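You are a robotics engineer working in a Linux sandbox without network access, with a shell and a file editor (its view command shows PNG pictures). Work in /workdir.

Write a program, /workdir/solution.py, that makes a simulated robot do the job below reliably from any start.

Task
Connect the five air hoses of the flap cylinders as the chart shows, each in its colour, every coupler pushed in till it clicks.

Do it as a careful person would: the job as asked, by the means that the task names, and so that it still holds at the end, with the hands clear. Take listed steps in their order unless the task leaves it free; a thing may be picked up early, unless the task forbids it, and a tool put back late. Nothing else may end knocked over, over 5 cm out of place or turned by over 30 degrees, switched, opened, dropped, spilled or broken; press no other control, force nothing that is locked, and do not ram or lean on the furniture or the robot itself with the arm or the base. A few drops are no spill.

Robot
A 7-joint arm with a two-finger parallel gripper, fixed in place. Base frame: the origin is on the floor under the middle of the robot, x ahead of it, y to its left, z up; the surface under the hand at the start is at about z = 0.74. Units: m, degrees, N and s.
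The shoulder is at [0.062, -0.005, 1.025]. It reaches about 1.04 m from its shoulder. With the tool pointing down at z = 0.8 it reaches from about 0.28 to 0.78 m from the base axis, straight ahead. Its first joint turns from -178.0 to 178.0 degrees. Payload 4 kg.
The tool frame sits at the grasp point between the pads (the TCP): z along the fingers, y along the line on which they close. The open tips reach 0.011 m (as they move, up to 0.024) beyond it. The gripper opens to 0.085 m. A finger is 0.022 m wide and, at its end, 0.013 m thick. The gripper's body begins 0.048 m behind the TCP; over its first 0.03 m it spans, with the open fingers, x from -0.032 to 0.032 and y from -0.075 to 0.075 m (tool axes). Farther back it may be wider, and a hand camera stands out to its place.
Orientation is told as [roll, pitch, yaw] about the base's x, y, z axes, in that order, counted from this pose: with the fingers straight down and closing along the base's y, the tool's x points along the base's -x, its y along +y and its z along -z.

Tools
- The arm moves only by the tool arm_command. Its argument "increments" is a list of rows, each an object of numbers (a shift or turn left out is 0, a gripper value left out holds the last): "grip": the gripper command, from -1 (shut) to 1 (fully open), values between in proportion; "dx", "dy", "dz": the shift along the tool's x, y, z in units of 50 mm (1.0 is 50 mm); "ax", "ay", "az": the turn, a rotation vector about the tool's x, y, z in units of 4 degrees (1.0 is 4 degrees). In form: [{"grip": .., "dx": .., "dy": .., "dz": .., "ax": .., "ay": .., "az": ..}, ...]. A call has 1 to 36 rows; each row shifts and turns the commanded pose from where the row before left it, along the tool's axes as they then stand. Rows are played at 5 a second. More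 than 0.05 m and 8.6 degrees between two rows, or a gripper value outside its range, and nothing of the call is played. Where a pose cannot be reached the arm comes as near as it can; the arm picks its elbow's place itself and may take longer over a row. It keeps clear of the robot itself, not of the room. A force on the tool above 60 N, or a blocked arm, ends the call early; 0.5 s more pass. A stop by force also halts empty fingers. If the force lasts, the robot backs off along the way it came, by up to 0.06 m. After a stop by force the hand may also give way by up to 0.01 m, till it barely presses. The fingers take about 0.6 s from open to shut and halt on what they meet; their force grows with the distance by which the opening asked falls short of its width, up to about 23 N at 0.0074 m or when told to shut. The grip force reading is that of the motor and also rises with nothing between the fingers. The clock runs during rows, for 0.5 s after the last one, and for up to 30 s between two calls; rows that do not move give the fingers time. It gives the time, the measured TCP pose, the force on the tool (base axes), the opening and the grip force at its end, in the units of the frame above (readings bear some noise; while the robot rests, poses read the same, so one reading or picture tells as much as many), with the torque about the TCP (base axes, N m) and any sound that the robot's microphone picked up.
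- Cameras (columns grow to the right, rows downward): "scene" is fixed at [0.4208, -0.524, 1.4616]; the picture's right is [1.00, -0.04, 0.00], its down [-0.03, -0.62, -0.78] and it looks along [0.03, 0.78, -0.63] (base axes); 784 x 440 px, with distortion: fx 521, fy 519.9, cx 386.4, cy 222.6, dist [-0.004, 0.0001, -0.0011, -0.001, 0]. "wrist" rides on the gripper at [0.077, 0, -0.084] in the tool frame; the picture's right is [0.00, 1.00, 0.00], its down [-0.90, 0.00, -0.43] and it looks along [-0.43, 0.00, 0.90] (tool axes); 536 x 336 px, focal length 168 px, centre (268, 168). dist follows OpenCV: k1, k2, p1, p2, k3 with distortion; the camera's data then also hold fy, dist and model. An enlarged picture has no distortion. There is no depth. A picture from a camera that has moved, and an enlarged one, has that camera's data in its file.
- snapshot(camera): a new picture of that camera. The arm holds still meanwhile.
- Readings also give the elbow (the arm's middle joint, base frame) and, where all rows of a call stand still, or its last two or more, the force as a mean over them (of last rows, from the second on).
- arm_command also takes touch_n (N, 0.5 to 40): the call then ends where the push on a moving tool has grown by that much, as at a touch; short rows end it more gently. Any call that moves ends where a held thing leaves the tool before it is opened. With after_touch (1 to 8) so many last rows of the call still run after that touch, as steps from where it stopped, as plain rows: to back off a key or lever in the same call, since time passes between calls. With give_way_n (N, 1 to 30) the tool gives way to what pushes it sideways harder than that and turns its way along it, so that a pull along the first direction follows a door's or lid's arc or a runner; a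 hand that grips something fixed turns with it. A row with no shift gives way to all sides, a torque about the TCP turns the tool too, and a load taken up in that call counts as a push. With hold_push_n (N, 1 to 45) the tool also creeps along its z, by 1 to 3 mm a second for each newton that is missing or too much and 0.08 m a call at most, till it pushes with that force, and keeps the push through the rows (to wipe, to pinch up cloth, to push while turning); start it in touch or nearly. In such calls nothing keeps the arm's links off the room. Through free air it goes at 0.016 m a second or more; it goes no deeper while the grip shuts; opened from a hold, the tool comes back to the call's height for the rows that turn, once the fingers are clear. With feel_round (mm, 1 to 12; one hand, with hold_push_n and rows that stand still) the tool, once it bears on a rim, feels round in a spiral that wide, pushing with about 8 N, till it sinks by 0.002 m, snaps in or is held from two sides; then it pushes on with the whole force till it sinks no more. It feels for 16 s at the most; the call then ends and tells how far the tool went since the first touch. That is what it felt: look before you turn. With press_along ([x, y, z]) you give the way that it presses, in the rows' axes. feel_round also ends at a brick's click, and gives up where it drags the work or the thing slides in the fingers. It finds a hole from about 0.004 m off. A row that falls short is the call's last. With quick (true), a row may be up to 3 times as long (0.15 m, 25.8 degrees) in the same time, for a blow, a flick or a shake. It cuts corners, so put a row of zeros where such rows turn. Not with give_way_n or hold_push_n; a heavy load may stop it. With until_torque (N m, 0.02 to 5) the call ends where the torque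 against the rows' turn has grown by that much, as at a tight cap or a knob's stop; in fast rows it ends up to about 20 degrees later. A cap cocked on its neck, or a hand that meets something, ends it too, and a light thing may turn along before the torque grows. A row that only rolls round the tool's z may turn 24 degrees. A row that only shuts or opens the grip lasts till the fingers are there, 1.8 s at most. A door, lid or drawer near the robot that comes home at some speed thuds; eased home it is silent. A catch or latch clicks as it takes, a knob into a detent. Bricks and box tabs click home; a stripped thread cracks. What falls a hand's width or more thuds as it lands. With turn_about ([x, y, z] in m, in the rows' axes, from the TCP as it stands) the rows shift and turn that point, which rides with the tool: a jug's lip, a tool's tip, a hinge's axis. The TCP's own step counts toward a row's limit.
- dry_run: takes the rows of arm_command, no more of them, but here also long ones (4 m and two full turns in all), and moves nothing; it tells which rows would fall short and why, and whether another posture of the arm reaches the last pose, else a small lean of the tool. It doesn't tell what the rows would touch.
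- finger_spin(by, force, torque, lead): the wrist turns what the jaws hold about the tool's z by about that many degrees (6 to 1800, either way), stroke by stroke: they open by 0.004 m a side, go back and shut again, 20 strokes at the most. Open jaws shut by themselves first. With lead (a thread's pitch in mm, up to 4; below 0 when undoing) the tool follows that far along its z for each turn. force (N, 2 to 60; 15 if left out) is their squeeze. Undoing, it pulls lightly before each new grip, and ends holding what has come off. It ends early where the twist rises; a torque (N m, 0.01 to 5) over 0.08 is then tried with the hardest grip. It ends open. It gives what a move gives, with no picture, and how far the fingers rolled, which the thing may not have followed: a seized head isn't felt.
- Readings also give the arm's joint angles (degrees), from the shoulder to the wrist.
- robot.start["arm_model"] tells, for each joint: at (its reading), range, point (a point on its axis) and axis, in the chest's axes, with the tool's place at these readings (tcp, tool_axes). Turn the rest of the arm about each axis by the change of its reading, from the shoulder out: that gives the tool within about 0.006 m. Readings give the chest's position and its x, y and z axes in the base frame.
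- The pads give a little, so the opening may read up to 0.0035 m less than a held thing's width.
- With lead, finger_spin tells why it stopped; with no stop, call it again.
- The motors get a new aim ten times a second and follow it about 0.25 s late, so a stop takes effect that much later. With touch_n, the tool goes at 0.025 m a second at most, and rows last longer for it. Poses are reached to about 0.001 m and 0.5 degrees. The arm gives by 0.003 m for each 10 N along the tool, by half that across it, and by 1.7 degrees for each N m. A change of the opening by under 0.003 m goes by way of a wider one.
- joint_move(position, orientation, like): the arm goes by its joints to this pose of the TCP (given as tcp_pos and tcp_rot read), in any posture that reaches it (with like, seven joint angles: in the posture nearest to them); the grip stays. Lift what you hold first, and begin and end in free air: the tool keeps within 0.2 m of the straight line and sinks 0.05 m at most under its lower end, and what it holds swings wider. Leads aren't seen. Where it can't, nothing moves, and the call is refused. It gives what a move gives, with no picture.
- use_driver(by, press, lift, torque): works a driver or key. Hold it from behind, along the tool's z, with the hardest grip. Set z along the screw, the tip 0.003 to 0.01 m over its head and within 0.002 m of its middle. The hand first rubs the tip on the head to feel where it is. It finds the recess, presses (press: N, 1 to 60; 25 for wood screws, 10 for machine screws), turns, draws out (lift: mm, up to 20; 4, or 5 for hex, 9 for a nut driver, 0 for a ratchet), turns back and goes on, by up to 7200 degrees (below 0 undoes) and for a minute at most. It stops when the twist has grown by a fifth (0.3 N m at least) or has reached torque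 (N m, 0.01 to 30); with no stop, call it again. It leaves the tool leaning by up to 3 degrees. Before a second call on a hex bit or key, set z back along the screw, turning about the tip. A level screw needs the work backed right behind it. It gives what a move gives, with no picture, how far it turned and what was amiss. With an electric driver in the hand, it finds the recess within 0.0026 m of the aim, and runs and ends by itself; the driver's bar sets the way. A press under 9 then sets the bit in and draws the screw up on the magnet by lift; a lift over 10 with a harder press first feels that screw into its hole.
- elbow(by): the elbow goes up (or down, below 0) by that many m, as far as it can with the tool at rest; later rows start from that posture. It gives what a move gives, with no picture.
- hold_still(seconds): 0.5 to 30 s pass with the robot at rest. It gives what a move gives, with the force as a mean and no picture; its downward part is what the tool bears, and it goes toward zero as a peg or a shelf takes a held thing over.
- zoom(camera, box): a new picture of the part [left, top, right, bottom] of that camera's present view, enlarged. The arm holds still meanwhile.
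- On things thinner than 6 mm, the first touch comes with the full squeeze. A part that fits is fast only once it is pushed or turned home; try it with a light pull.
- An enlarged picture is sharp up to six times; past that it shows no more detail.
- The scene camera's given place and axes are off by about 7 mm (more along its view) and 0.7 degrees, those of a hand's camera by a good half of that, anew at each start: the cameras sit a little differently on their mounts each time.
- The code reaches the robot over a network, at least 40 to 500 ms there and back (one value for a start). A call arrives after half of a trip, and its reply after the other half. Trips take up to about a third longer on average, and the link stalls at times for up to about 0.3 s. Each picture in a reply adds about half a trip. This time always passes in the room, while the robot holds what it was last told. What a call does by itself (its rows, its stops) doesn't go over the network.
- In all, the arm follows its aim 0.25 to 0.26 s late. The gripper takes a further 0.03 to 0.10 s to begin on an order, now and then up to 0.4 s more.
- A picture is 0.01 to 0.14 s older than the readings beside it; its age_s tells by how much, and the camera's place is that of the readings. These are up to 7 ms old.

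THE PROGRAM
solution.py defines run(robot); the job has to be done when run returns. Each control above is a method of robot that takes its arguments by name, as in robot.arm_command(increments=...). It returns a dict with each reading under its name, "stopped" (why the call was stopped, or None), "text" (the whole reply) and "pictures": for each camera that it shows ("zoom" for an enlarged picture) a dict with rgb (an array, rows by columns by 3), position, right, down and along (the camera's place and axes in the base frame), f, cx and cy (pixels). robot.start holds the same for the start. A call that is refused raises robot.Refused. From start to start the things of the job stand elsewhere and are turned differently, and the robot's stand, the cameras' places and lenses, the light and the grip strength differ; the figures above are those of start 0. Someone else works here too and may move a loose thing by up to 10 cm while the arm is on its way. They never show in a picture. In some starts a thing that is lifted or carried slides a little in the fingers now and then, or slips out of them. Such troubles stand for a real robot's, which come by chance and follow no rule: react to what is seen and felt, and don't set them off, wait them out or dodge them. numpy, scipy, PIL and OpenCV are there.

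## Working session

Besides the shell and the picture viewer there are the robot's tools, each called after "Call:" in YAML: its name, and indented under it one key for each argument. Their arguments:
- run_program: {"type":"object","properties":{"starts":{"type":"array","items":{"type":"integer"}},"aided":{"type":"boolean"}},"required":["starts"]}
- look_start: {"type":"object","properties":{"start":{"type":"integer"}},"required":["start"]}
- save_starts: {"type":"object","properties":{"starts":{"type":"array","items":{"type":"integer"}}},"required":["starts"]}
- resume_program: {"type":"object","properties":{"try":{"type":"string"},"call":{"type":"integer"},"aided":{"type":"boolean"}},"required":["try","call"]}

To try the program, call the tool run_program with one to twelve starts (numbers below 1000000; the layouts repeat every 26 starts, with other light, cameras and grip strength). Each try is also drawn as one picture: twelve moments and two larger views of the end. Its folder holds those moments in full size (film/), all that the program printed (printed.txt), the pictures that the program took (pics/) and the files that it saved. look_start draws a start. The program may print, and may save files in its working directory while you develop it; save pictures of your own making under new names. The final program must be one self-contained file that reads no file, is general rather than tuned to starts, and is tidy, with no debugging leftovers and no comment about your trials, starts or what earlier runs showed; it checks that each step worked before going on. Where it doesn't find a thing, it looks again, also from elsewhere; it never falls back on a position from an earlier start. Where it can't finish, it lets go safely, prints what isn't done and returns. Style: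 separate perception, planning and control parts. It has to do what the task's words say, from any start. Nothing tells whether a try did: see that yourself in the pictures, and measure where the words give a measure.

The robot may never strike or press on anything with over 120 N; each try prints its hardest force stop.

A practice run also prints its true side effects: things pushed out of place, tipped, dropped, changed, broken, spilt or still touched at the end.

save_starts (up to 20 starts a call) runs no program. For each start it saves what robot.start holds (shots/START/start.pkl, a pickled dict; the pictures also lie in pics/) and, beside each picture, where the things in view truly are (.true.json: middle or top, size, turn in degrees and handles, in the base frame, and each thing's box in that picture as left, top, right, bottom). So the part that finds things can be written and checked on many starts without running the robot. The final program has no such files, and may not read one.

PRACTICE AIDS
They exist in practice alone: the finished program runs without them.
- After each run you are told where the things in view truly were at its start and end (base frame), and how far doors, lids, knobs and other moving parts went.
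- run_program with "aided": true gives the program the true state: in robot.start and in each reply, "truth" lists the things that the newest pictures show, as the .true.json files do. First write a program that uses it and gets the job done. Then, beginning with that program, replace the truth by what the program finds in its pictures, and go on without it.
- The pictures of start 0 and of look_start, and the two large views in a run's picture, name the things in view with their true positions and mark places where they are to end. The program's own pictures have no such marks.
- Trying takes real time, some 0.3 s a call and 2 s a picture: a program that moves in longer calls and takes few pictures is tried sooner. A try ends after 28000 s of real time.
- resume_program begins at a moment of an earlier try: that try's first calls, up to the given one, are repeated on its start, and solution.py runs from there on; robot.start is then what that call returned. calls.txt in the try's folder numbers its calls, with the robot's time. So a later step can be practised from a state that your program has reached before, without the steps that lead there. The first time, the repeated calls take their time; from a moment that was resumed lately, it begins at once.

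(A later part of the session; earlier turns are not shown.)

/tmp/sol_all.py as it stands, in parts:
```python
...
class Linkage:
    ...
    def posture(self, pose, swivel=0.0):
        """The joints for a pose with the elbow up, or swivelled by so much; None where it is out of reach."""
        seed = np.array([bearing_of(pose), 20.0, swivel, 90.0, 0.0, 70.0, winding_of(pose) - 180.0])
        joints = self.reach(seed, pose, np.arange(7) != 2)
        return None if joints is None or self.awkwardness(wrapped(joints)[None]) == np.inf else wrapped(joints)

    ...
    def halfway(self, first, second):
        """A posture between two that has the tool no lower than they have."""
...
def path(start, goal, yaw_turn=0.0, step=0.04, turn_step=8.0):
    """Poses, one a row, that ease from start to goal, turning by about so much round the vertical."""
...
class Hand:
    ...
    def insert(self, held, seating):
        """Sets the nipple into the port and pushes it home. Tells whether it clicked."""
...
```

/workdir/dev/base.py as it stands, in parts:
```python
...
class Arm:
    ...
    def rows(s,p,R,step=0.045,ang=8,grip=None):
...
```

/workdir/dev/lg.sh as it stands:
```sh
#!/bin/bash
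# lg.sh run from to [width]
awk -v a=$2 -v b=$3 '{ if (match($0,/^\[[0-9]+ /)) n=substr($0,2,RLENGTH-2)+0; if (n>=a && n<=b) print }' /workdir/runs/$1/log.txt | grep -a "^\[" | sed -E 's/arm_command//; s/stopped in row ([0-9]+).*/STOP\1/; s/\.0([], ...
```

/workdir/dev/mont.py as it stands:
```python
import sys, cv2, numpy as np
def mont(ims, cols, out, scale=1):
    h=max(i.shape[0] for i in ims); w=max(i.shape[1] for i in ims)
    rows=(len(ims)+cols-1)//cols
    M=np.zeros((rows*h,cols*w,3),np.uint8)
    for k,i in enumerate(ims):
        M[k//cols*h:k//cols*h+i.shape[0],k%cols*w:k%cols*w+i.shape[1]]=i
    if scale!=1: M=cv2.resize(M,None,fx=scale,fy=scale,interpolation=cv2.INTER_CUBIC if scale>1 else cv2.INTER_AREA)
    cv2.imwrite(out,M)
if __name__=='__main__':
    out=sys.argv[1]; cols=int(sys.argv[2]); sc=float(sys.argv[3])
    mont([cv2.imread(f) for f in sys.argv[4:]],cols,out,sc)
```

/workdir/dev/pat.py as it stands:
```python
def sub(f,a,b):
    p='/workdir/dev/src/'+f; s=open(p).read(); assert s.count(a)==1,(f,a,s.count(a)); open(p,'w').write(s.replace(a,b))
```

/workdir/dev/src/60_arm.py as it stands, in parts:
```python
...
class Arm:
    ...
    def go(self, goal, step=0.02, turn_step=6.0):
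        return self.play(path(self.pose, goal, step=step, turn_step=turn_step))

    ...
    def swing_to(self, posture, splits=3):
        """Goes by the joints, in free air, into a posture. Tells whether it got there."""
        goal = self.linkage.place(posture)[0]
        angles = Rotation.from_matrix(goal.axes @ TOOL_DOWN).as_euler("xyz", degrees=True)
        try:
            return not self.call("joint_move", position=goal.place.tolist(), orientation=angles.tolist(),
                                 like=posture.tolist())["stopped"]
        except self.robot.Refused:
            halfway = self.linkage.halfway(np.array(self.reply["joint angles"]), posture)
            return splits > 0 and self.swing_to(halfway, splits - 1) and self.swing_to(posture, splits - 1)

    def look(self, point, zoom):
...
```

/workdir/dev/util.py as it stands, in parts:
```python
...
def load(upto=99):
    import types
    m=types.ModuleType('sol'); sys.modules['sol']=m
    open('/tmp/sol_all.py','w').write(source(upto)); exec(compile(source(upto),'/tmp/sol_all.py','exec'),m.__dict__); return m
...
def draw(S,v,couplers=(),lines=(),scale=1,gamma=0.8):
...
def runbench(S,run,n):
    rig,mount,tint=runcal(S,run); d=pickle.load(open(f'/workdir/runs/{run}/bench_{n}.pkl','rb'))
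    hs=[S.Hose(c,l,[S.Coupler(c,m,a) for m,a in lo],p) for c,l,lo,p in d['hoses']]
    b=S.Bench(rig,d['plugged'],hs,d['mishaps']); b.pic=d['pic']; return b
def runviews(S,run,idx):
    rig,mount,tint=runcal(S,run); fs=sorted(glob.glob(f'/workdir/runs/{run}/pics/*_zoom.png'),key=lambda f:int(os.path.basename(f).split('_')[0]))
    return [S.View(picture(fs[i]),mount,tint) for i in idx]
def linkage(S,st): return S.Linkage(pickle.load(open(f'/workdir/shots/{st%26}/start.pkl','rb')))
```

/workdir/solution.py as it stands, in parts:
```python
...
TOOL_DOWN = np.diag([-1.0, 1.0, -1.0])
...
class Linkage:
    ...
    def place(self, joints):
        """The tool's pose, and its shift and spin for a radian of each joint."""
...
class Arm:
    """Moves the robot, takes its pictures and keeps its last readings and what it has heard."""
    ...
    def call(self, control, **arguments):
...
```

```bash
cd /workdir && cat > dev/sm.sh <<'E'
#!/bin/bash
# step summary: plans, setbacks and oddities only
grep -a '^\[' /workdir/runs/$1/log.txt | grep -av 'REFUSED joint\|\. joint_move' | grep -a 'begin\|SETBACK\|REFUSED\|CRASH\|UNCLEAR\|False\|None\|short\|pop\|thud\|LOGFAIL\|errands' | sed -E 's/ cpu [0-9.]+//; s/\.0([],])/\1/g; s/ +/ /g; s/plans, errands//' | awk '/errands/ {sub(/.*errands /,""); e=e " {" $0 "}"; next} {print $0 e; e=""}' | cut -c1-${2:-190}
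E
for s in 1 4; do echo == $s; dev/sm.sh 014_start$s | head -20; done; grep -a -A5 "survey" runs/014_start1/log.txt | head -8 | cut -c1-220;  grep -a -A4 "survey" runs/014_start4/log.txt | grep -a "red" | head -8 | cut -c1-220
```

```text
== 1
[41 118s] SETBACK no way to take the red hose from IN to AIR {162  [1.9, 2, 2.3]} {0  []}
[62 176s] SETBACK no way to take the red hose from IN to AIR {162  [1.9, 2, 2.3]} {0  []}
[83 235s] SETBACK no way to take the red hose from IN to AIR {162  [2, 2, 2.3]} {0  []}
[104 292s] SETBACK no way to take the red hose from IN to AIR {162  [1.9, 2, 2.3]} {0  []}
[125 352s] SETBACK no way to take the red hose from IN to AIR {162  [2, 2, 2.3]} {0  []}
[134 383s] begin yellow->left ROD hd -30 from [-0.346, -0.143, -0.042] lean 45 op 0.032 tilt 45 wind 287 turn 29 cost 1.1 (g 0.1) #0 {508  [1.2, 1.3, 1.6]}
[160 437s] begin yellow->A hd 30 from [-0.048, -0.056, -0.032] lean 45 op 0.032 tilt 10 wind 54 turn -35 cost 0.7 (g 0.1) #0 {269  [0.8, 1.8, 2.2]}
[190 502s] begin blue->B hd 40 from [-0.112, -0.155, -0.042] lean 45 op 0.032 tilt 45 wind 36 turn -30 cost 1.3 (g 0.1) #0 {277  [1.9, 2, 2]}
[225 586s] begin blue->left REAR hd -20 from [-0.296, -0.059, -0.032] lean 45 op 0.032 tilt 38 wind 298 turn 21 cost 0.2 (g 0.1) #0 {183  [0.4, 0.5, 0.6]}
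[256 657s] begin blue->D hd -50 from [0.006, -0.125, -0.042] lean 45 op 0.032 tilt 45 wind 298 turn 42 cost 1.3 (g 0.1) #0 {564  [1.5, 1.8, 1.8]}
[288 727s] begin blue->right REAR hd 20 from [0.313, -0.102, -0.025] lean 38 op 0.032 tilt 19 wind 78 turn -28 cost 0.4 (g 0.0) #0 {395  [0.5, 0.8, 0.8]}
[317 786s] begin yellow->right ROD hd 50 from [0.37, -0.21, -0.042] lean 45 op 0.032 tilt 45 wind 117 turn -44 cost 2.0 (g 0.1) #0 {186  [2.2, 2.7, 2.7]}
[345 848s] begin yellow->C hd -20 from [0.106, -0.138, -0.031] lean 45 op 0.032 tilt 3 wind 319 turn 35 cost 0.2 (g 0.0) #0 {336  [0.4, 0.6, 0.7, 0.8]}
[399 975s] SETBACK no way to take the red hose from IN to AIR {87  [3.5, 4.2, 13]} {0  []}
[419 1034s] SETBACK no way to take the red hose from IN to AIR {87  [3.6, 4.1, 13]} {0  []}
[440 1094s] SETBACK no way to take the red hose from IN to AIR {87  [2.7, 13, 13.8]} {0  []}
[461 1154s] SETBACK no way to take the red hose from IN to AIR {87  [2.7, 13, 13.8]} {0  []}
== 4
[34 106s] begin SHIFT red w 0.014 to [-0.39, -0.18, -0.02] from [-0.404, -0.224, -0.042] lean 0 op 0.032 tilt 0 wind 218 turn 0 cost 0.4 (g 0.1) #0 {261  [2, 2.2, 2.4]} {115  [0.4, 0.4, 0.5]
[54 165s] begin SHIFT red w 0.014 to [-0.34, -0.18, -0.02] from [-0.396, -0.18, -0.042] lean 20 op 0.032 tilt 20 wind 231 turn 0 cost 0.4 (g 0.1) #0 {270  [2, 2.4, 2.4]} {116  [0.5, 0.5, 0.6
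[78 230s] begin SHIFT red w 0.014 to [-0.31, -0.18, -0.02] from [-0.357, -0.179, -0.042] lean 0 op 0.032 tilt 0 wind 223 turn 0 cost 0.4 (g 0.1) #0 {243  [1.9, 2.2, 2.4]} {116  [0.4, 0.5, 0.
[102 286s] begin SHIFT red w 0.014 to [-0.28, -0.18, -0.02] from [-0.317, -0.178, -0.042] lean 0 op 0.032 tilt 0 wind 46 turn 0 cost 0.4 (g 0.1) #0 {243  [2, 2.2, 2.5]} {113  [0.4, 0.4, 0.7]
[119 334s] begin red->IN hd 60 from [0.081, -0.265, -0.042] lean 45 op 0.032 tilt 45 wind 50 turn -8 cost 2.0 (g 0.1) #0 {234  [2.2, 2.4, 2.6]}
[146 397s] begin red->AIR hd -10 from [-0.197, -0.144, -0.032] lean 45 op 0.032 tilt 13 wind 315 turn 15 cost 1.5 (g 0.0) #0 {132  [1.6, 1.7, 2]}
[175 462s] begin yellow->left ROD hd -30 from [-0.292, -0.108, -0.04] lean 45 op 0.024 tilt 56 wind 275 turn 53 cost 1.8 (g 0.8) #0 {519  [1.9, 2, 2.3]}
[200 519s] begin yellow->A hd 30 from [-0.072, -0.055, -0.032] lean 45 op 0.032 tilt 6 wind 49 turn -30 cost 0.5 (g 0.1) #0 {268  [0.6, 1.6, 2]}
[231 591s] begin blue->left REAR hd -30 from [-0.477, -0.145, -0.042] lean 45 op 0.032 tilt 45 wind 239 turn 61 cost 3.3 (g 0.1) #1 {204  [2.1, 3.4, 4.1]}
[261 677s] begin blue->B hd 10 from [-0.02, -0.162, -0.032] lean 38 op 0.032 tilt 14 wind 19 turn -21 cost 1.5 (g 0.5) #1 {138  [1.4, 2, 2.9]}
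[289 742s] begin yellow->C hd -20 from [-0.01, -0.145, -0.042] lean 45 op 0.032 tilt 45 wind 302 turn 67 cost 3.7 (g 0.1) #0 {348  [4, 4.8, 5]}
[317 811s] begin yellow->right ROD hd 20 from [0.271, -0.082, -0.027] lean 38 op 0.032 tilt 9 wind 73 turn -28 cost 1.5 (g 1.1) #0 {178  [1.5, 1.9, 1.9]}
[343 870s] begin blue->right REAR hd 20 from [0.44, -0.127, -0.042] lean 45 op 0.032 tilt 45 wind 89 turn -46 cost 5.8 (g 0.2) #0 {199  [5.9, 6.3, 6.6]}
[371 938s] begin SHIFT blue w 0.006 to [0.02, -0.1, 0.03] from [-0.03, -0.034, 0.026] lean 0 op 0.024 tilt 43 wind 254 turn 19 cost 2.3 (g 1.2) #0 {7  []} {39  [2.5, 2.8, 3.5]}
[390 989s] begin blue->D hd -10 from [-0.069, -0.128, -0.036] lean 45 op 0.032 tilt 19 wind 315 turn 41 cost 0.7 (g 0.0) #0 {147  [1.2, 1.3, 4.4]}
[25 74s] survey cpu 2.6 
      red n=43 [] [-0.116, -0.205, -0.042] ax [1.0, -0.1, 0.0] err [-1.4, 0.0, 0.3] tilt 90/90 | [-0.493, -0.171, -0.042] ax [-1.0, 0.09, 0.0] err [-0.4, -0.2, 0.3] tilt 90/90
      blue n=43 [] [-0.112, -0.155, -0.042] ax [0.94, -0.34, 0.0] err [-1.0, 0.8, 0.3] tilt 90/90 | [-0.474, -0.052, -0.042] ax [-0.99, 0.16, 0.0] err [0.1, -0.2, 0.3] tilt 90/90
      blue n=8 [] [0.006, -0.125, -0.042] ax [-1.0, 0.05, 0.0] err [-0.6, 0.2, 0.3] tilt 90/90
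      yellow n=43 [] [0.018, -0.075, -0.042] ax [0.99, -0.11, 0.0] err [-0.8, -0.1, 0.3] tilt 89/90 | [-0.346, -0.143, -0.04] ax [-0.82, -0.55, 0.19] err [-1.6, -0.8, 2.4] tilt 87/101
      yellow n=10 [] [-0.008, -0.239, -0.042] ax [-1.0, -0.09, 0.0] err [-0.7, 0.5, 0.3] tilt 90/90
--
[31 90s] survey cpu 0.3 
      red n=43 [] [-0.031, -0.235, -0.042] ax [1.0, -0.03, 0.0] err [-0.4, 0.2, 0.7] tilt 90/90 | [-0.41, -0.223, -0.042] ax [-1.0, 0.05, 0.0] err [-0.3, 0.4, 0.7] tilt 90/90
      red n=43 [] [-0.029, -0.237, -0.042] ax [0.97, -0.22, 0.0] err [0.5, -0.2, 0.7] tilt 90/90 | [-0.402, -0.18, -0.042] ax [-1.0, 0.06, 0.0] err [0.4, -0.6, 0.7] tilt 90/90
      red n=43 [] [0.007, -0.245, -0.042] ax [0.96, -0.29, 0.0] err [1.0, -0.2, 0.7] tilt 90/90 | [-0.363, -0.179, -0.042] ax [-1.0, 0.09, 0.0] err [0.4, 0.1, 0.7] tilt 90/90
      red n=43 [] [0.045, -0.255, -0.042] ax [0.95, -0.31, 0.0] err [0.3, -0.7, 0.7] tilt 90/90 | [-0.323, -0.178, -0.042] ax [-1.0, 0.08, 0.0] err [-0.0, -0.7, 0.7] tilt 90/90
      red n=43 [] [0.081, -0.265, -0.042] ax [0.93, -0.37, 0.0] err [0.4, -0.5, 0.7] tilt 90/90 | [-0.284, -0.178, -0.042] ax [-0.99, 0.1, 0.0] err [0.5, -0.5, 0.7] tilt 90/90
      red n=43 ['IN'] [-0.197, -0.144, -0.032] ax [-0.41, -0.52, -0.75] err [-0.1, -0.1, -1.2] tilt 41/42
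      red n=2 ['IN'] 
      red n=5 ['IN'] 
```

```bash
cd /workdir && (cat dev/src/*.py; cat <<'E'

def run(robot):
    np.set_printoptions(precision=3, suppress=True)
    arm = Arm(robot); L = arm.linkage
    def jm(q):
        q = np.array(q, float); goal = L.place(q)[0]
        o = Rotation.from_matrix(goal.axes @ TOOL_DOWN).as_euler("xyz", degrees=True)
        try:
            r = arm.call("joint_move", position=goal.place.tolist(), orientation=o.tolist(), like=q.tolist())
            return "ok"
        except robot.Refused as e:
            return "REF"
    def scan(base, k, values):
        out = []
        for v in values:
            q = list(base); q[k] = v
            out.append(f"{v}:{jm(q)}")
        print(base, k, " ".join(out))
    scan([0, 15, 0, 80, 0, 80, 0], 0, range(80, 141, 6))
    scan([0, 15, 0, 80, 0, 80, -115], 0, range(80, 141, 6))
    scan([0, 15, 35, 80, 0, 80, -115], 0, range(80, 141, 6))
    scan([0, 15, -35, 80, 0, 80, -115], 0, range(80, 141, 6))
    scan([0, -8, 0, 110, 36, 60, -53], 0, range(80, 141, 6))
    scan([0, 35, 0, 50, 0, 80, 0], 0, range(80, 141, 6))
    scan([0, -12, 0, 126, -39, 60, 100], 0, range(-10, -71, -6))
    scan([0, 12, 0, 90, 0, 70, 0], 0, range(-10, -71, -10))
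E
) > solution.py; python -m py_compile solution.py
```

```text
(no output)
```

Call:
resume_program:
  try: "014_start0"
  call: 146
  aided: true

```text
start 0: the program ran to its end; ended at 446 s after 84 calls; force stops 0; side effects: none; picture: runs/017_start0/film.png
truly, at the start (base frame, m): air hose middle [0.185, 0.451, 0.744]; hose coupler middle [0.052, 0.586, 0.747], turned 49.0 degrees; hose coupler middle [0.311, 0.309, 0.747], turned -139.0 degrees; air hose middle [0.245, 0.457, 0.744]; hose coupler middle [0.106, 0.586, 0.747], turned 54.0 degrees; hose coupler middle [0.379, 0.322, 0.747], turned -138.0 degrees; air hose middle [0.386, 0.419, 0.744]; hose coupler middle [0.24, 0.54, 0.747], turned 53.0 degrees; hose coupler middle [0.529, 0.294, 0.747], turned -134.0 degrees; air hose middle [0.542, 0.119, 0.745]; hose coupler middle [0.452, 0.286, 0.747], turned 29.0 degrees; hose coupler middle [0.616, -0.055, 0.747], turned -158.0 degrees; air hose middle [0.616, 0.084, 0.744]; hose coupler middle [0.474, 0.209, 0.747], turned 53.0 degrees; hose coupler middle [0.747, -0.054, 0.747], turned -143.0 degrees; hose chart middle [0.811, 0.477, 0.873], turned -44.0 degrees
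truly, at the end (base frame, m): air hose middle [0.51, 0.487, 0.895]; hose coupler middle [0.484, 0.576, 0.805], turned 103.0 degrees; hose coupler middle [0.534, 0.392, 0.801], turned -85.0 degrees; air hose middle [0.246, 0.457, 0.744]; hose coupler middle [0.106, 0.585, 0.747], turned 153.0 degrees; hose coupler middle [0.379, 0.322, 0.747], turned -143.0 degrees; air hose middle [0.381, 0.507, 0.85]; hose coupler middle [0.319, 0.608, 0.801], turned 18.0 degrees; hose coupler middle [0.439, 0.371, 0.756], turned -147.0 degrees; air hose middle [0.542, 0.119, 0.745]; hose coupler middle [0.452, 0.286, 0.747], turned 29.0 degrees; hose coupler middle [0.616, -0.055, 0.747], turned -158.0 degrees; air hose middle [0.616, 0.084, 0.744]; hose coupler middle [0.474, 0.209, 0.747], turned 53.0 degrees; hose coupler middle [0.747, -0.054, 0.747], turned -143.0 degrees
[0, 15, 0, 80, 0, 80, 0] 0 80:REF 86:REF 92:REF 98:REF 104:REF 110:REF 116:REF 122:REF 128:REF 134:REF 140:REF
[0, 15, 0, 80, 0, 80, -115] 0 80:ok 86:ok 92:ok 98:ok 104:ok 110:ok 116:ok 122:ok 128:ok 134:ok 140:ok
[0, 15, 35, 80, 0, 80, -115] 0 80:ok 86:ok 92:ok 98:ok 104:ok 110:ok 116:ok 122:ok 128:ok 134:ok 140:ok
[0, 15, -35, 80, 0, 80, -115] 0 80:ok 86:ok 92:ok 98:ok 104:ok 110:ok 116:ok 122:ok 128:ok 134:ok 140:ok
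[0, -8, 0, 110, 36, 60, -53] 0 80:ok 86:ok 92:ok 98:ok 104:ok 110:ok 116:REF 122:REF 128:REF 134:REF 140:REF
[0, 35, 0, 50, 0, 80, 0] 0 80:REF 86:REF 92:REF 98:REF 104:REF 110:REF 116:REF 122:REF 128:REF 134:REF 140:REF
[0, -12, 0, 126, -39, 60, 100] 0 -10:ok -16:ok -22:ok -28:ok -34:ok -40:ok -46:ok -52:ok -58:ok -64:ok -70:ok
[0, 12, 0, 90, 0, 70, 0] 0 -10:REF -20:REF -30:REF -40:REF -50:REF -60:REF -70:REF
```

```bash
cd /workdir && python - <<'E'
import sys; sys.path.insert(0,'dev')
from pat import sub
sub('60_arm.py','''        """Goes by the joints, in free air, into a posture. Tells whether it got there."""''','''        """Goes into a posture in free air: by the joints, if need be in stages, and a short refused stage by rows."""''')
sub('60_arm.py','''            halfway = self.linkage.halfway(np.array(self.reply["joint angles"]), posture)
            return splits > 0 and self.swing_to(halfway, splits - 1) and self.swing_to(posture, splits - 1)
''','''            now = np.array(self.reply["joint angles"])
            if splits == 0 or np.abs(posture - now).max() < 30.0:
                return self.go(goal, 0.04, 8.0)
            return self.swing_to(self.linkage.halfway(now, posture), splits - 1) and self.swing_to(posture, splits - 1)
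''')
E
for s in 18 21 23 24; do echo == $s; dev/sm.sh 014_start$s 175; done
```

```text
== 18
[38 131s] begin SHIFT red w 0.014 to [-0.43, -0.15, -0.02] from [-0.412, -0.194, -0.042] lean 0 op 0.032 tilt 0 wind 241 turn 0 cost 0.3 (g 0.1) #0 {222  [3.2, 3.4, 3.5]} {89 
[56 187s] begin red->IN hd 70 from [-0.444, -0.152, -0.042] lean 45 op 0.032 tilt 45 wind 261 turn -207 cost 5.1 (g 0.1) #0 {240  [5.1, 5.5, 5.8]}
[86 266s] begin red->AIR hd 0 from [0.064, -0.237, -0.042] lean 45 op 0.032 tilt 45 wind 38 turn -44 cost 2.9 (g 0.7) #0 {27  [4]}
[119 357s] begin yellow->left ROD hd -40 from [-0.478, -0.068, -0.04] lean 38 op 0.032 tilt 52 wind 255 turn 51 cost 1.5 (g 0.1) #1 {496  [1.4, 1.6, 1.9]}
[148 434s] begin yellow->A hd 20 from [-0.082, -0.099, -0.031] lean 45 op 0.032 tilt 6 wind 39 turn -24 cost 0.2 (g 0.0) #0 {402  [0.3, 0.4, 2.2]}
[177 510s] begin SHIFT blue w 0.014 to [-0.27, -0.13, -0.02] from [-0.261, -0.06, -0.034] lean 0 op 0.032 tilt 27 wind 299 turn -25 cost 0.9 (g 0.0) #0 {73  [11.4, 12.2, 12.8]
[194 570s] begin SHIFT blue w 0.014 to [-0.27, -0.15, -0.02] from [-0.271, -0.131, -0.042] lean 0 op 0.032 tilt 0 wind 294 turn -25 cost 0.5 (g 0.1) #0 {0  []} {45  [0.6, 0.6,
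[212 631s] begin blue->left REAR hd 0 from [-0.284, -0.167, -0.042] lean 38 op 0.032 tilt 38 wind 304 turn 50 cost 6.9 (g 0.3) #0 {87  [7.2, 7.3, 10.8]}
[246 720s] SETBACK no way to take the blue hose from left REAR to B {0  []} {0  []}
[258 764s] SETBACK no way to take the blue hose from left REAR to B {0  []} {0  []}
[274 820s] begin SHIFT blue w 0.006 to [-0.12, -0.12, 0.11] from [-0.085, 0.08, 0.111] lean 25 op 0.024 tilt 17 wind 130 turn -100 cost 11.7 (g 2.6) #0 {0  []} {1  [12.1]}
[291 877s] begin blue->D hd -30 from [-0.014, -0.189, -0.042] lean 45 op 0.032 tilt 45 wind 301 turn 59 cost 1.8 (g 0.1) #0 {471  [2.1, 2.2, 2.4]}
[320 956s] begin blue->right REAR hd 20 from [0.331, -0.106, -0.034] lean 45 op 0.032 tilt 23 wind 66 turn -15 cost 0.1 (g 0.0) #0 {264  [0.2, 0.2, 0.4]}
[346 1026s] begin yellow->right ROD hd 30 from [0.436, -0.141, -0.042] lean 45 op 0.032 tilt 45 wind 89 turn -34 cost 1.4 (g 0.2) #0 {108  [1.4, 1.8, 2.8]}
[373 1098s] begin yellow->C hd 0 from [0.057, -0.059, -0.034] lean 45 op 0.024 tilt 37 wind -11 turn 40 cost 1.4 (g 0.3) #0 {59  [3, 3.7, 4.5]}
[414 1211s] begin blue->B hd 0 from [0.036, -0.036, -0.024] lean 38 op 0.024 tilt 47 wind 357 turn -9 cost 1.0 (g 0.3) #0 {42  [1.8, 1.9, 4.6]}
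== 21
[39 126s] begin SHIFT red w 0.014 to [-0.14, -0.18, -0.02] from [-0.113, -0.197, -0.042] lean 0 op 0.032 tilt 0 wind 282 turn 0 cost 0.3 (g 0.1) #0 {288  [1.8, 2.1, 2.2]} {120
[76 240s] begin SHIFT red w 0.014 to [-0.08, -0.21, -0.02] from [-0.145, -0.179, -0.042] lean 0 op 0.032 tilt 0 wind 276 turn 0 cost 1.0 (g 0.1) #0 {165  [2, 2.2, 2.4]} {28  [
[96 297s] begin red->IN hd 40 from [-0.075, -0.21, -0.042] lean 45 op 0.032 tilt 45 wind 67 turn -51 cost 1.9 (g 0.1) #0 {288  [2.1, 2.3, 2.6]}
[127 371s] begin red->AIR hd -10 from [-0.228, -0.104, -0.031] lean 45 op 0.032 tilt 7 wind 307 turn 39 cost 1.6 (g 0.0) #0 {105  [1.6, 1.8, 2.3]}
[156 444s] begin blue->left REAR hd -40 from [-0.322, -0.151, -0.042] lean 45 op 0.024 tilt 45 wind 295 turn 32 cost 1.7 (g 0.4) #0 {350  [1.8, 2, 2.1]}
[186 521s] begin blue->B hd 10 from [0.064, -0.069, -0.033] lean 38 op 0.032 tilt 26 wind 62 turn -36 cost 0.4 (g 0.0) #0 {136  [0.5, 0.9, 1.4]}
[215 594s] begin yellow->left ROD hd -50 from [-0.395, -0.121, -0.04] lean 38 op 0.032 tilt 54 wind 284 turn 30 cost 1.6 (g 0.3) #0 {96  [1.8, 2, 2.1]}
[245 668s] begin yellow->A hd 10 from [-0.054, -0.125, -0.034] lean 38 op 0.032 tilt 13 wind 58 turn -45 cost 0.6 (g 0.0) #0 {216  [0.7, 0.9, 3.1]}
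[275 746s] begin yellow->right ROD hd 30 from [0.519, -0.156, -0.042] lean 45 op 0.032 tilt 45 wind 125 turn -50 cost 2.0 (g 0.1) #0 {480  [2, 2.4, 4.8]}
[303 814s] begin yellow->C hd 0 from [0.067, -0.076, -0.031] lean 52 op 0.024 tilt 44 wind 27 turn 23 cost 0.8 (g 0.3) #0 {176  [1, 1.1, 1.4]}
[333 886s] begin blue->right REAR hd 30 from [0.349, -0.153, -0.042] lean 45 op 0.032 tilt 45 wind 128 turn -64 cost 2.6 (g 0.1) #0 {180  [2.8, 3.6, 5.1]}
[365 957s] begin blue->D hd -10 from [-0.016, -0.149, -0.032] lean 45 op 0.032 tilt 34 wind 25 turn 8 cost 0.3 (g 0.0) #0 {217  [0.6, 0.8, 2.7]}
== 23
[47 132s] begin SHIFT red w 0.006 to [-0.3, -0.17, -0.01] from [-0.278, -0.01, 0.003] lean 25 op 0.032 tilt 30 wind 103 turn -25 cost 2.0 (g 0.1) #0 {0  []} {74  [2, 2.3, 2.5]
[83 228s] begin SHIFT red w 0.006 to [-0.28, -0.12, -0.02] from [-0.294, -0.158, -0.041] lean 25 op 0.032 tilt 24 wind 285 turn 0 cost 0.9 (g 0.0) #0 {24  [12.7, 13, 13.3]} {5
[119 323s] begin red->IN hd 40 from [-0.217, -0.107, -0.042] lean 52 op 0.032 tilt 52 wind 63 turn -58 cost 5.5 (g 3.2) #0 {55  [5.6, 5.9, 6]}
[146 386s] begin red->AIR hd -10 from [-0.247, -0.103, -0.032] lean 45 op 0.032 tilt 13 wind 299 turn 43 cost 1.6 (g 0.0) #0 {121  [1.6, 1.8, 2.4]}
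[176 453s] begin yellow->left ROD hd -40 from [-0.385, -0.09, -0.042] lean 45 op 0.032 tilt 45 wind 260 turn 61 cost 1.2 (g 0.1) #0 {585  [1.2, 1.5, 1.5]}
[205 520s] begin yellow->A hd 20 from [-0.079, -0.082, -0.03] lean 45 op 0.032 tilt 8 wind 59 turn -29 cost 0.2 (g 0.0) #0 {409  [0.3, 0.6, 0.7]}
[234 582s] begin blue->B hd 20 from [-0.004, -0.215, -0.042] lean 45 op 0.032 tilt 45 wind 79 turn -71 cost 2.8 (g 0.1) #0 {171  [3.1, 4, 4.5]}
[264 645s] begin blue->left REAR hd -20 from [-0.274, -0.1, -0.033] lean 45 op 0.032 tilt 13 wind 303 turn 29 cost 0.2 (g 0.0) #0 {323  [0.3, 0.5, 2.4]}
[296 714s] begin blue->right REAR hd 40 from [0.366, -0.153, -0.042] lean 45 op 0.032 tilt 45 wind 122 turn -50 cost 2.1 (g 0.1) #0 {361  [2.1, 2.2, 2.3]}
[326 778s] begin blue->D hd -10 from [-0.018, -0.135, -0.031] lean 45 op 0.032 tilt 33 wind 21 turn 6 cost 0.1 (g 0.0) #0 {334  [0.4, 0.8, 1.2]}
[356 837s] begin yellow->right ROD hd 20 from [0.532, -0.099, -0.042] lean 52 op 0.032 tilt 52 wind 122 turn -63 cost 2.2 (g 0.4) #0 {75  [2.3, 3.1, 5.5]}
[384 904s] begin yellow->C hd -10 from [0.067, -0.068, -0.031] lean 38 op 0.032 tilt 38 wind 8 turn 25 cost 0.6 (g 0.1) #0 {120  [0.9, 1.3, 3.7]}
== 24
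[38 104s] begin SHIFT red w 0.014 to [-0.17, -0.18, -0.02] from [-0.112, -0.185, -0.042] lean 20 op 0.032 tilt 20 wind 77 turn 0 cost 0.5 (g 0.2) #0 {273  [1.9, 2.2, 2.3]} {11
[76 193s] begin red->IN hd 60 from [-0.157, -0.178, -0.047] lean 45 op 0.032 tilt 33 wind 60 turn -36 cost 2.3 (g 0.5) #1 {52  [2.4, 2.5, 2.9]}
[94 219s] push False
[112 264s] begin red->AIR hd -10 from [-0.225, -0.131, -0.034] lean 45 op 0.032 tilt 8 wind 293 turn 45 cost 1.6 (g 0.0) #0 {114  [1.8, 1.9, 3.6]}
[140 330s] begin yellow->A hd 50 from [-0.023, -0.166, -0.042] lean 45 op 0.032 tilt 45 wind 58 turn -29 cost 1.6 (g 0.1) #0 {378  [1.7, 1.8, 2.5]}
[186 435s] begin SHIFT yellow w 0.006 to [-0.26, -0.15, 0.01] from [-0.302, -0.066, -0.003] lean 0 op 0.032 tilt 46 wind 248 turn 26 cost 1.1 (g 0.0) #0 {0  []} {106  [1.1, 1.
[201 475s] begin yellow->left ROD hd -20 from [-0.269, -0.177, -0.034] lean 45 op 0.032 tilt 16 wind 299 turn 15 cost 0.2 (g 0.0) #0 {440  [0.3, 0.7, 0.7]}
[232 552s] begin blue->left REAR hd -30 from [-0.479, -0.05, -0.042] lean 45 op 0.032 tilt 45 wind 239 turn 73 cost 2.9 (g 0.1) #1 {174  [2.3, 3.2, 3.3]}
[259 617s] begin blue->B hd 20 from [-0.005, -0.149, -0.033] lean 45 op 0.032 tilt 36 wind 91 turn -52 cost 2.4 (g 1.1) #0 {90  [2.6, 3.1, 3.7]}
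[288 678s] begin yellow->C hd -20 from [0.073, -0.154, -0.042] lean 52 op 0.032 tilt 52 wind 325 turn 64 cost 2.5 (g 0.1) #0 {109  [3.2, 6.9, 7.2]}
[317 746s] begin yellow->right ROD hd 20 from [0.276, -0.135, -0.028] lean 45 op 0.032 tilt 22 wind 80 turn -23 cost 0.2 (g 0.0) #0 {288  [0.2, 0.4, 0.5]}
[357 847s] begin blue->D hd 30 from [-0.177, -0.008, 0.017] lean 38 op 0.032 tilt 21 wind 35 turn -6 cost 13.5 (g 3.0) #0 {239  [13.6, 14.2, 14.4]} {11  []}
[364 857s] . arm_command 6 {} [0.3795, 0.404, 0.8865] [1, -53, 76] F [-0.1, 0.1, 0.1] op 0.014 gf 21.8 j [-10, 55, -65, 131, -19, -23, -105] heard: pop
[406 961s] begin SHIFT blue w 0.006 to [0.15, -0.11, -0] from [0.143, 0.016, 0.015] lean 25 op 0.032 tilt 40 wind 318 turn -31 cost 1.2 (g 0.0) #0 {0  []} {53  [1.4, 1.6, 1.7]
[412 972s] SETBACK the fingers didn't get hold
[441 1063s] begin red->IN hd 20 from [0, -0, 0.009] lean 45 op 0.024 tilt 40 wind 16 turn 23 cost 3.9 (g 2.5) #0 {162  [4.2, 5.5, 6]}
[449 1073s] . arm_command 5 {} [0.478, 0.2773, 0.8644] [0, -40, 29] F [-1.3, 3.6, -14.1] op 0.0141 gf 21.7 j [56, 29, 27, 133, -157, 20, -33] heard: pop
[487 1166s] begin SHIFT blue w 0.006 to [0.12, -0.12, -0.02] from [0.13, -0.096, 0.212] lean 0 op 0.032 tilt 50 wind 245 turn -8 cost 0.2 (g 0.0) #0 {0  []} {215  [0.2, 0.3, 0
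[492 1173s] SETBACK the fingers didn't get hold
[508 1219s] begin SHIFT blue w 0.006 to [0.25, -0.13, -0.02] from [0.158, -0.022, 0.165] lean 0 op 0.032 tilt 54 wind 248 turn -22 cost 1.2 (g 0.0) #0 {0  []} {146  [1.2, 1.2,
[516 1230s] SETBACK the fingers didn't get hold
[532 1279s] begin SHIFT blue w 0.006 to [0.12, -0.11, -0.02] from [0.122, -0.087, 0.197] lean 0 op 0.032 tilt 45 wind 241 turn -8 cost 0.2 (g 0.0) #0 {0  []} {227  [0.2, 0.3, 
[538 1287s] SETBACK the fingers didn't get hold
[554 1337s] begin SHIFT yellow w 0.006 to [0.13, -0.07, 0.06] from [0.077, 0.004, 0.089] lean 25 op 0.032 tilt 16 wind 295 turn 26 cost 1.5 (g 0.0) #0 {0  []} {73  [1.5, 1.7, 
[558 1346s] . arm_command 19 {} [0.5357, 0.1428, 0.8676] [-16, -0, -10] F [-0.7, 0.6, 0.2] op 0.0052 gf 21.8 j [23, 42, -4, 82, 17, 67, 136] heard: pop
[597 1441s] begin yellow->C hd -20 from [0.039, -0.085, -0.036] lean 45 op 0.032 tilt 25 wind 325 turn 52 cost 2.6 (g 0.0) #0 {57  [4, 5.2, 6.4]}
[608 1456s] insert False
[612 1471s] SETBACK the coupler didn't go into C
[622 1501s] begin yellow->C hd 10 from [0.037, -0.077, -0.035] lean 38 op 0.032 tilt 13 wind 3 turn 30 cost 4.1 (g 0.5) #0 {33  [4.8, 10.5, 11.8]}
[656 1575s] begin SHIFT blue w 0.006 to [0.12, -0.12, -0.02] from [0.116, -0.045, 0.227] lean 0 op 0.032 tilt 46 wind 254 turn -21 cost 0.5 (g 0.0) #0 {0  []} {125  [0.5, 0.5,
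[661 1582s] SETBACK the fingers didn't get hold
[678 1635s] begin SHIFT blue w 0.006 to [0.11, -0.11, -0.02] from [0.1, -0.04, 0.211] lean 0 op 0.032 tilt 50 wind 69 turn -21 cost 0.6 (g 0.0) #0 {0  []} {115  [0.7, 1.4, 2]}
[683 1643s] SETBACK the fingers didn't get hold
[700 1692s] begin SHIFT blue w 0.006 to [0.1, -0.11, -0.02] from [0.089, -0.037, 0.199] lean 0 op 0.032 tilt 49 wind 71 turn -21 cost 0.7 (g 0.0) #0 {0  []} {117  [0.8, 2, 2.1
[706 1700s] SETBACK the fingers didn't get hold
```

```bash
cd /workdir && awk '/^\[3[3-5][0-9] /{p=1} /^\[36[0-9] /{p=0} p' runs/014_start24/log.txt | grep -av "joint_move\|arm_command" | cut -c1-200; dev/lg.sh 014_start24 76 100 170 | grep -v "joint_move"; cat > dev/sv.py <<'E'
# sv.py run call [npics] : draws a survey
from util import *
S=load(); run,n=sys.argv[1],int(sys.argv[2]); k=int(sys.argv[3]) if len(sys.argv)>3 else 3
b=runbench(S,run,n); vs=runviews(S,run,range(b.pic-k,b.pic))
mont([draw(S,v,[c for h in b.hoses for c in h.loose],[h.line for h in b.hoses]) for v in vs],2 if k!=3 else 3,'/tmp/a.png',float(sys.argv[4]) if len(sys.argv)>4 else 1)
E
ls runs/014_start24 | grep bench_3
```

```text
[332 769s] push cpu 0.0 True
[332 769s] insert cpu 0.2 True
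[336 779s]    . zoom #78
[338 785s]    . zoom #79
[340 788s]    . zoom #80
[340 788s] survey cpu 3.7 
      red n=9 ['IN'] 
      blue n=5 ['B'] 
      blue n=43 [] [0.457, -0.138, -0.042] ax [0.75, 0.66, 0.0] err [-0.6, -0.7, 0.8] tilt 87/90
      yellow n=42 ['C', 'right ROD'] 
      yellow n=3 [] [0.042, 0.005, 0.033] ax [-0.38, 0.6, 0.71] err [1.5, 4.5, 22.3] tilt 1/135
[342 798s]    . zoom #81
[344 802s]    . zoom #82
[346 806s]    . zoom #83
[346 806s] survey cpu 4.9 
      red n=20 ['IN'] 
      red n=9 ['AIR'] 
      blue n=5 ['left REAR'] 
      blue n=27 ['B'] 
      blue n=43 [] [0.457, -0.138, -0.042] ax [0.74, 0.68, 0.0] err [-0.7, -0.9, 0.8] tilt 87/90
      blue n=29 [] [0.281, -0.29, -0.065] ax [-0.73, -0.53, -0.43] err [38.9, -4.7, 139.1] tilt 17/65
      yellow n=13 ['A'] 
      yellow n=42 ['C', 'right ROD'] 
[351 824s]    . zoom #84
[353 828s]    . zoom #85
[353 828s] survey cpu 2.4 
      red n=2 ['IN'] 
      blue n=11 ['left REAR'] 
      blue n=2 ['B'] 
      blue n=12 [] [-0.177, -0.008, 0.017] ax [0.3, -0.42, -0.86] err [-1.0, -11.2, 5.7] tilt 0/31
      yellow n=41 ['left ROD', 'A'] 
      yellow n=10 [] [-0.084, -0.001, 0.041] ax [0.23, -0.06, 0.97] err [2.2, -4.6, 30.5] tilt 1/166
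[353 828s] errands cpu 3.2 239 plans, errands [13.6, 14.2, 14.4]
[353 828s] errands cpu 0.1 11 plans, errands []
[355 843s]    . dry_run 
[357 847s] begin cpu 0.0 blue->D hd 30 from [-0.177, -0.008, 0.017] lean 38 op 0.032 tilt 21 wind 35 turn -6 cost 13.5 (g 3.0) #0
[358 847s]    . zoom #86
[76 193s] . 12 [0.2047, 0.2257, 0.8576] [0, 33, 141] F [0.6, -0.3, 0.3] op 0.0317 gf 0.1 j [90, 27, 4, 127, 32, 51, -151] 
[76 193s] begin cpu 0.1 red->IN hd 60 from [-0.157, -0.178, -0.047] lean 45 op 0.032 tilt 33 wind 60 turn -36 cost 2.3 (g 0.5) #1
[77 193s] . zoom #21
[78 195s] . 6 [0.25, 0.2819, 0.8063] [-0, 33, 142] F [-0.1, -0.2, 0.9] op 0.0317 gf 0.2 j [86, 39, 6, 118, 35, 47, -148] 
[79 195s] . zoom #22
[79 195s] sight cpu 0.2 moved [1.5, 0.8, 4] 13 deg err [0.1, -0.2, 0.8] tilt 90/90
[80 197s] . 6 [0.2439, 0.2836, 0.7839] [-0, 45, 144] F [0.5, 0.3, 0.6] op 0.0317 gf 0.1 j [96, 48, 10, 114, 38, 51, -157] 
[81 199s] . 6 {'touch_n': 4.0} [0.249, 0.2824, 0.7657] [-0, 44, 144] F [0.5, -0.1, -0.2] op 0.0317 gf 0.2 j [95, 51, 9, 114, 40, 49, -159] 
[82 200s] . 1 [0.2489, 0.2827, 0.7657] [0, 45, 145] F [0.9, 1.5, -0.1] op 0.014 gf 22.5 j [95, 51, 9, 114, 40, 50, -158] 
[83 202s] . 8 [0.2459, 0.2834, 0.8738] [-0, 45, 144] F [0, -0.3, -0.4] op 0.014 gf 21.3 j [95, 36, 8, 113, 36, 63, -149] 
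[84 202s] . zoom #23
[84 202s] see_held cpu 0.1 [-0.47, -0.34, 27.12] yaw/pivot [-0.3, 45] err [0.4, -0.3, -0.7] tilt 90/90
[85 202s] . dry_run 
[86 208s] . 24 [0.5027, 0.268, 0.8445] [0, -45, 105] F [-0.6, -0.1, -0.9] op 0.0135 gf 21.6 j [-16, 55, -39, 94, -20, 45, -70] 
[87 208s] . zoom #24
[87 208s] see_held cpu 0.1 [-0.82, -0.33, 27.71] yaw/pivot [-0.4, 42.8] err [-0.3, 1.6, -0.5] tilt 1/2
[88 210s] . 4 [0.5032, 0.2658, 0.8363] [1, -48, 105] F [0, 0, -0.9] op 0.0135 gf 21.7 j [-18, 58, -40, 93, -20, 46, -68] 
[89 211s] . 2 [0.5043, 0.2655, 0.8352] [1, -48, 105] F [0.2, 0.5, -0.5] op 0.0135 gf 21.7 j [-18, 58, -40, 93, -20, 46, -68] 
[90 212s] . 2 [0.5033, 0.2657, 0.8337] [1, -48, 105] F [-0.4, -0.5, 0] op 0.0135 gf 21.7 j [-18, 58, -40, 93, -20, 46, -68] 
[91 214s] . 8 {'touch_n': 6.0} [0.5037, 0.2655, 0.8277] [0, -47, 105] F [0.8, 1.4, 3.7] op 0.014 gf 21.4 j [-18, 58, -40, 93, -20, 44, -67] 
[92 216s] . 10 {'touch_n': 30.0} [0.5036, 0.2662, 0.8165] [0, -48, 105] F [1.9, 1.2, 12.1] op 0.014 gf 22.0 j [-18, 60, -39, 93, -20, 44, -66] 
[93 218s] . 4 {'touch_n': 30.0} [0.5038, 0.2662, 0.8144] [0, -48, 105] F [-1.6, -0.9, 20.6] op 0.014 gf 21.5 j [-18, 60, -39, 93, -20, 44, -66] 
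[94 219s] . 3 {'touch_n': 30.0} [0.5038, 0.2662, 0.8143] [0, -48, 105] F [-2.9, -2, 25.7] op 0.014 gf 22.0 j [-18, 60, -39, 93, -20, 44, -66] 
[94 219s] push cpu 0.0 False
[95 219s] . zoom #25
[95 219s] see_held cpu 0.7 [-5.57, 0.11, 24.18] yaw/pivot [-0.7, 43.4] err [-0, 1.1, 0.3] tilt 2/2
[96 221s] . 1 [0.5037, 0.2662, 0.8143] [0, -48, 105] F [-0.5, 0, 0.7] op 0.022 gf 0.0 j [-18, 60, -39, 93, -20, 44, -66] 
[97 223s] . 7 [0.5032, 0.2652, 0.8383] [0, -47, 105] F [0.1, -0.6, 0.8] op 0.022 gf 0.0 j [-18, 57, -39, 93, -21, 46, -68] 
[98 224s] . 1 [0.5036, 0.2651, 0.8388] [0, -47, 105] F [0.8, -0.2, 1.3] op 0.0054 gf 21.2 j [-18, 57, -39, 93, -21, 46, -67] 
[99 227s] . 8 {'touch_n': 30.0} [0.5045, 0.2649, 0.8353] [-0, -48, 105] F [-1, -2.8, 20.8] op 0.0058 gf 21.1 j [-18, 58, -39, 93, -21, 46, -66] heard: snap
[99 227s] push cpu 0.0 True
[99 227s] insert cpu 0.9 True
[100 228s] . 1 [0.5043, 0.2645, 0.8363] [-0, -48, 105] F [0, -0.5, 0.8] op 0.0258 gf 0.1 j [-18, 58, -40, 93, -22, 46, -66] 
bench_313.pkl
bench_340.pkl
bench_346.pkl
bench_353.pkl
bench_396.pkl
```

```bash
cd /workdir && grep -a "survey\|blue n=.*\[0\.[2-5]" runs/014_start24/log.txt | grep -a -B1 "blue" | cut -c1-150 | head -12; python dev/mont.py /tmp/a.png 3 0.6 runs/014_start24/film/0[0-8]*.png
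```

```text
[64 162s] survey cpu 2.8 
      blue n=43 [] [0.411, -0.349, -0.1] ax [-0.09, -0.79, -0.61] err [-2.9, -1.9, 2.4] tilt 46/52 | [0.422, 0.009, -0.042] ax [0.2, 0.98, 0.0] err [1
      blue n=43 [] [0.404, -0.264, -0.041] ax [-0.02, 0.9, 0.43] err [51.9, 64.1, 61.5] tilt 46/116
--
[176 407s] survey cpu 2.6 
      blue n=43 [] [0.41, -0.348, -0.097] ax [-0.13, -0.83, -0.53] err [-3.0, 0.1, 5.2] tilt 46/58 | [0.422, 0.009, -0.042] ax [0.24, 0.97, 0.0] err [
      blue n=43 [] [0.405, -0.268, -0.042] ax [0.33, 0.94, 0.0] err [49.9, 60.1, 59.8] tilt 46/90
--
[197 461s] survey cpu 2.2 
      blue n=42 [] [-0.11, -0.129, -0.047] ax [0.96, -0.2, -0.21] err [-1.3, 0.8, -3.7] tilt 90/78 | [-0.478, -0.051, -0.042] ax [-0.98, 0.21, 0.0] er
--
[255 602s] survey cpu 3.4 
```

View /tmp/a.png

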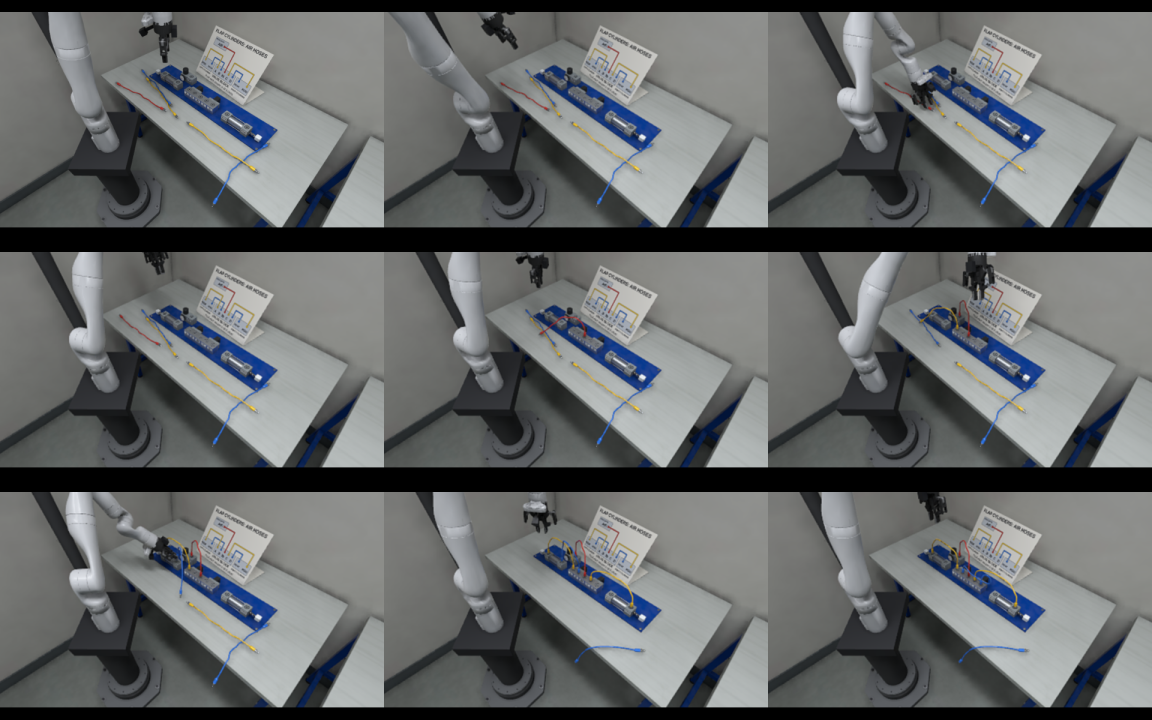

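```bash
cd /workdir && awk '/^\[1[67][0-9] /{p=1} /^\[28[0-9] /{p=0} p' runs/014_start18/log.txt | grep -a "survey\|  blue" | cut -c1-210; cd dev; ls ../runs/014_start18 | grep bench_2 | tr '\n' ' '; python - <<'E'
from util import *
S=load(); run='014_start18'; ims=[]
for n in (173,190,208,240,246):
    try: b=runbench(S,run,n)
    except FileNotFoundError: print('no',n); continue
    v=runviews(S,run,[b.pic-1])[0]
    ims.append(draw(S,v,[c for h in b.hoses for c in h.loose],[h.line for h in b.hoses]))
mont(ims,2,'/tmp/a.png')
E
```

```text
[173 489s] survey cpu 4.3 
      blue n=19 [] [-0.013, -0.19, -0.042] ax [-1.0, -0.0, 0.0] err [0.6, 0.5, 0.1] tilt 90/90
      blue n=35 [] [-0.265, -0.064, -0.037] ax [-0.53, -0.73, -0.43] err [-0.1, -0.3, -0.1] tilt 63/65
      blue n=6 [] [-0.225, -0.022, -0.006] ax [0.7, 0.44, 0.56] err [57.3, 1.3, 31.0] tilt 63/124
[190 550s] survey cpu 4.6 
      blue n=33 [] [-0.276, -0.135, -0.042] ax [-0.7, -0.71, 0.0] err [-0.1, 0.3, 0.1] tilt 90/90
      blue n=19 [] [-0.013, -0.19, -0.042] ax [-1.0, -0.0, 0.0] err [0.5, 0.4, 0.1] tilt 90/90
[208 612s] survey cpu 4.4 
      blue n=26 [] [-0.284, -0.167, -0.042] ax [-0.77, -0.64, 0.0] err [0.3, -0.1, 0.1] tilt 90/90
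      blue n=19 [] [-0.013, -0.191, -0.042] ax [-1.0, -0.0, 0.0] err [0.7, 0.1, 0.1] tilt 90/90
[240 698s] survey cpu 4.8 
      blue n=20 ['left REAR'] 
      blue n=29 [] [-0.013, -0.191, -0.042] ax [-1.0, -0.02, 0.0] err [0.2, 0.2, 0.1] tilt 90/90
[246 720s] survey cpu 2.8 
      blue n=43 ['left REAR'] 
      blue n=17 [] [-0.013, -0.19, -0.039] ax [-1.0, -0.02, -0.03] err [0.3, 1.0, 3.7] tilt 90/88
[252 741s] survey cpu 4.6 
      blue n=20 ['left REAR'] 
      blue n=29 [] [-0.013, -0.191, -0.042] ax [-1.0, -0.02, 0.0] err [0.2, 0.5, 0.1] tilt 90/90
[258 764s] survey cpu 2.5 
      blue n=43 ['left REAR'] 
      blue n=19 [] [-0.009, -0.191, -0.041] ax [-0.68, -0.14, -0.72] err [3.0, -2.4, 1.4] tilt 90/44
[264 784s] survey cpu 4.3 
      blue n=20 ['left REAR'] 
      blue n=29 [] [-0.013, -0.191, -0.042] ax [-1.0, -0.01, 0.0] err [0.4, 0.3, 0.1] tilt 90/90
[270 806s] survey cpu 2.7 
      blue n=43 ['left REAR'] 
      blue n=17 [] [-0.013, -0.191, -0.042] ax [-1.0, -0.03, 0.0] err [0.5, 0.3, 0.1] tilt 90/90
bench_208.pkl bench_240.pkl bench_246.pkl bench_25.pkl bench_252.pkl bench_258.pkl bench_264.pkl bench_270.pkl bench_287.pkl 
```

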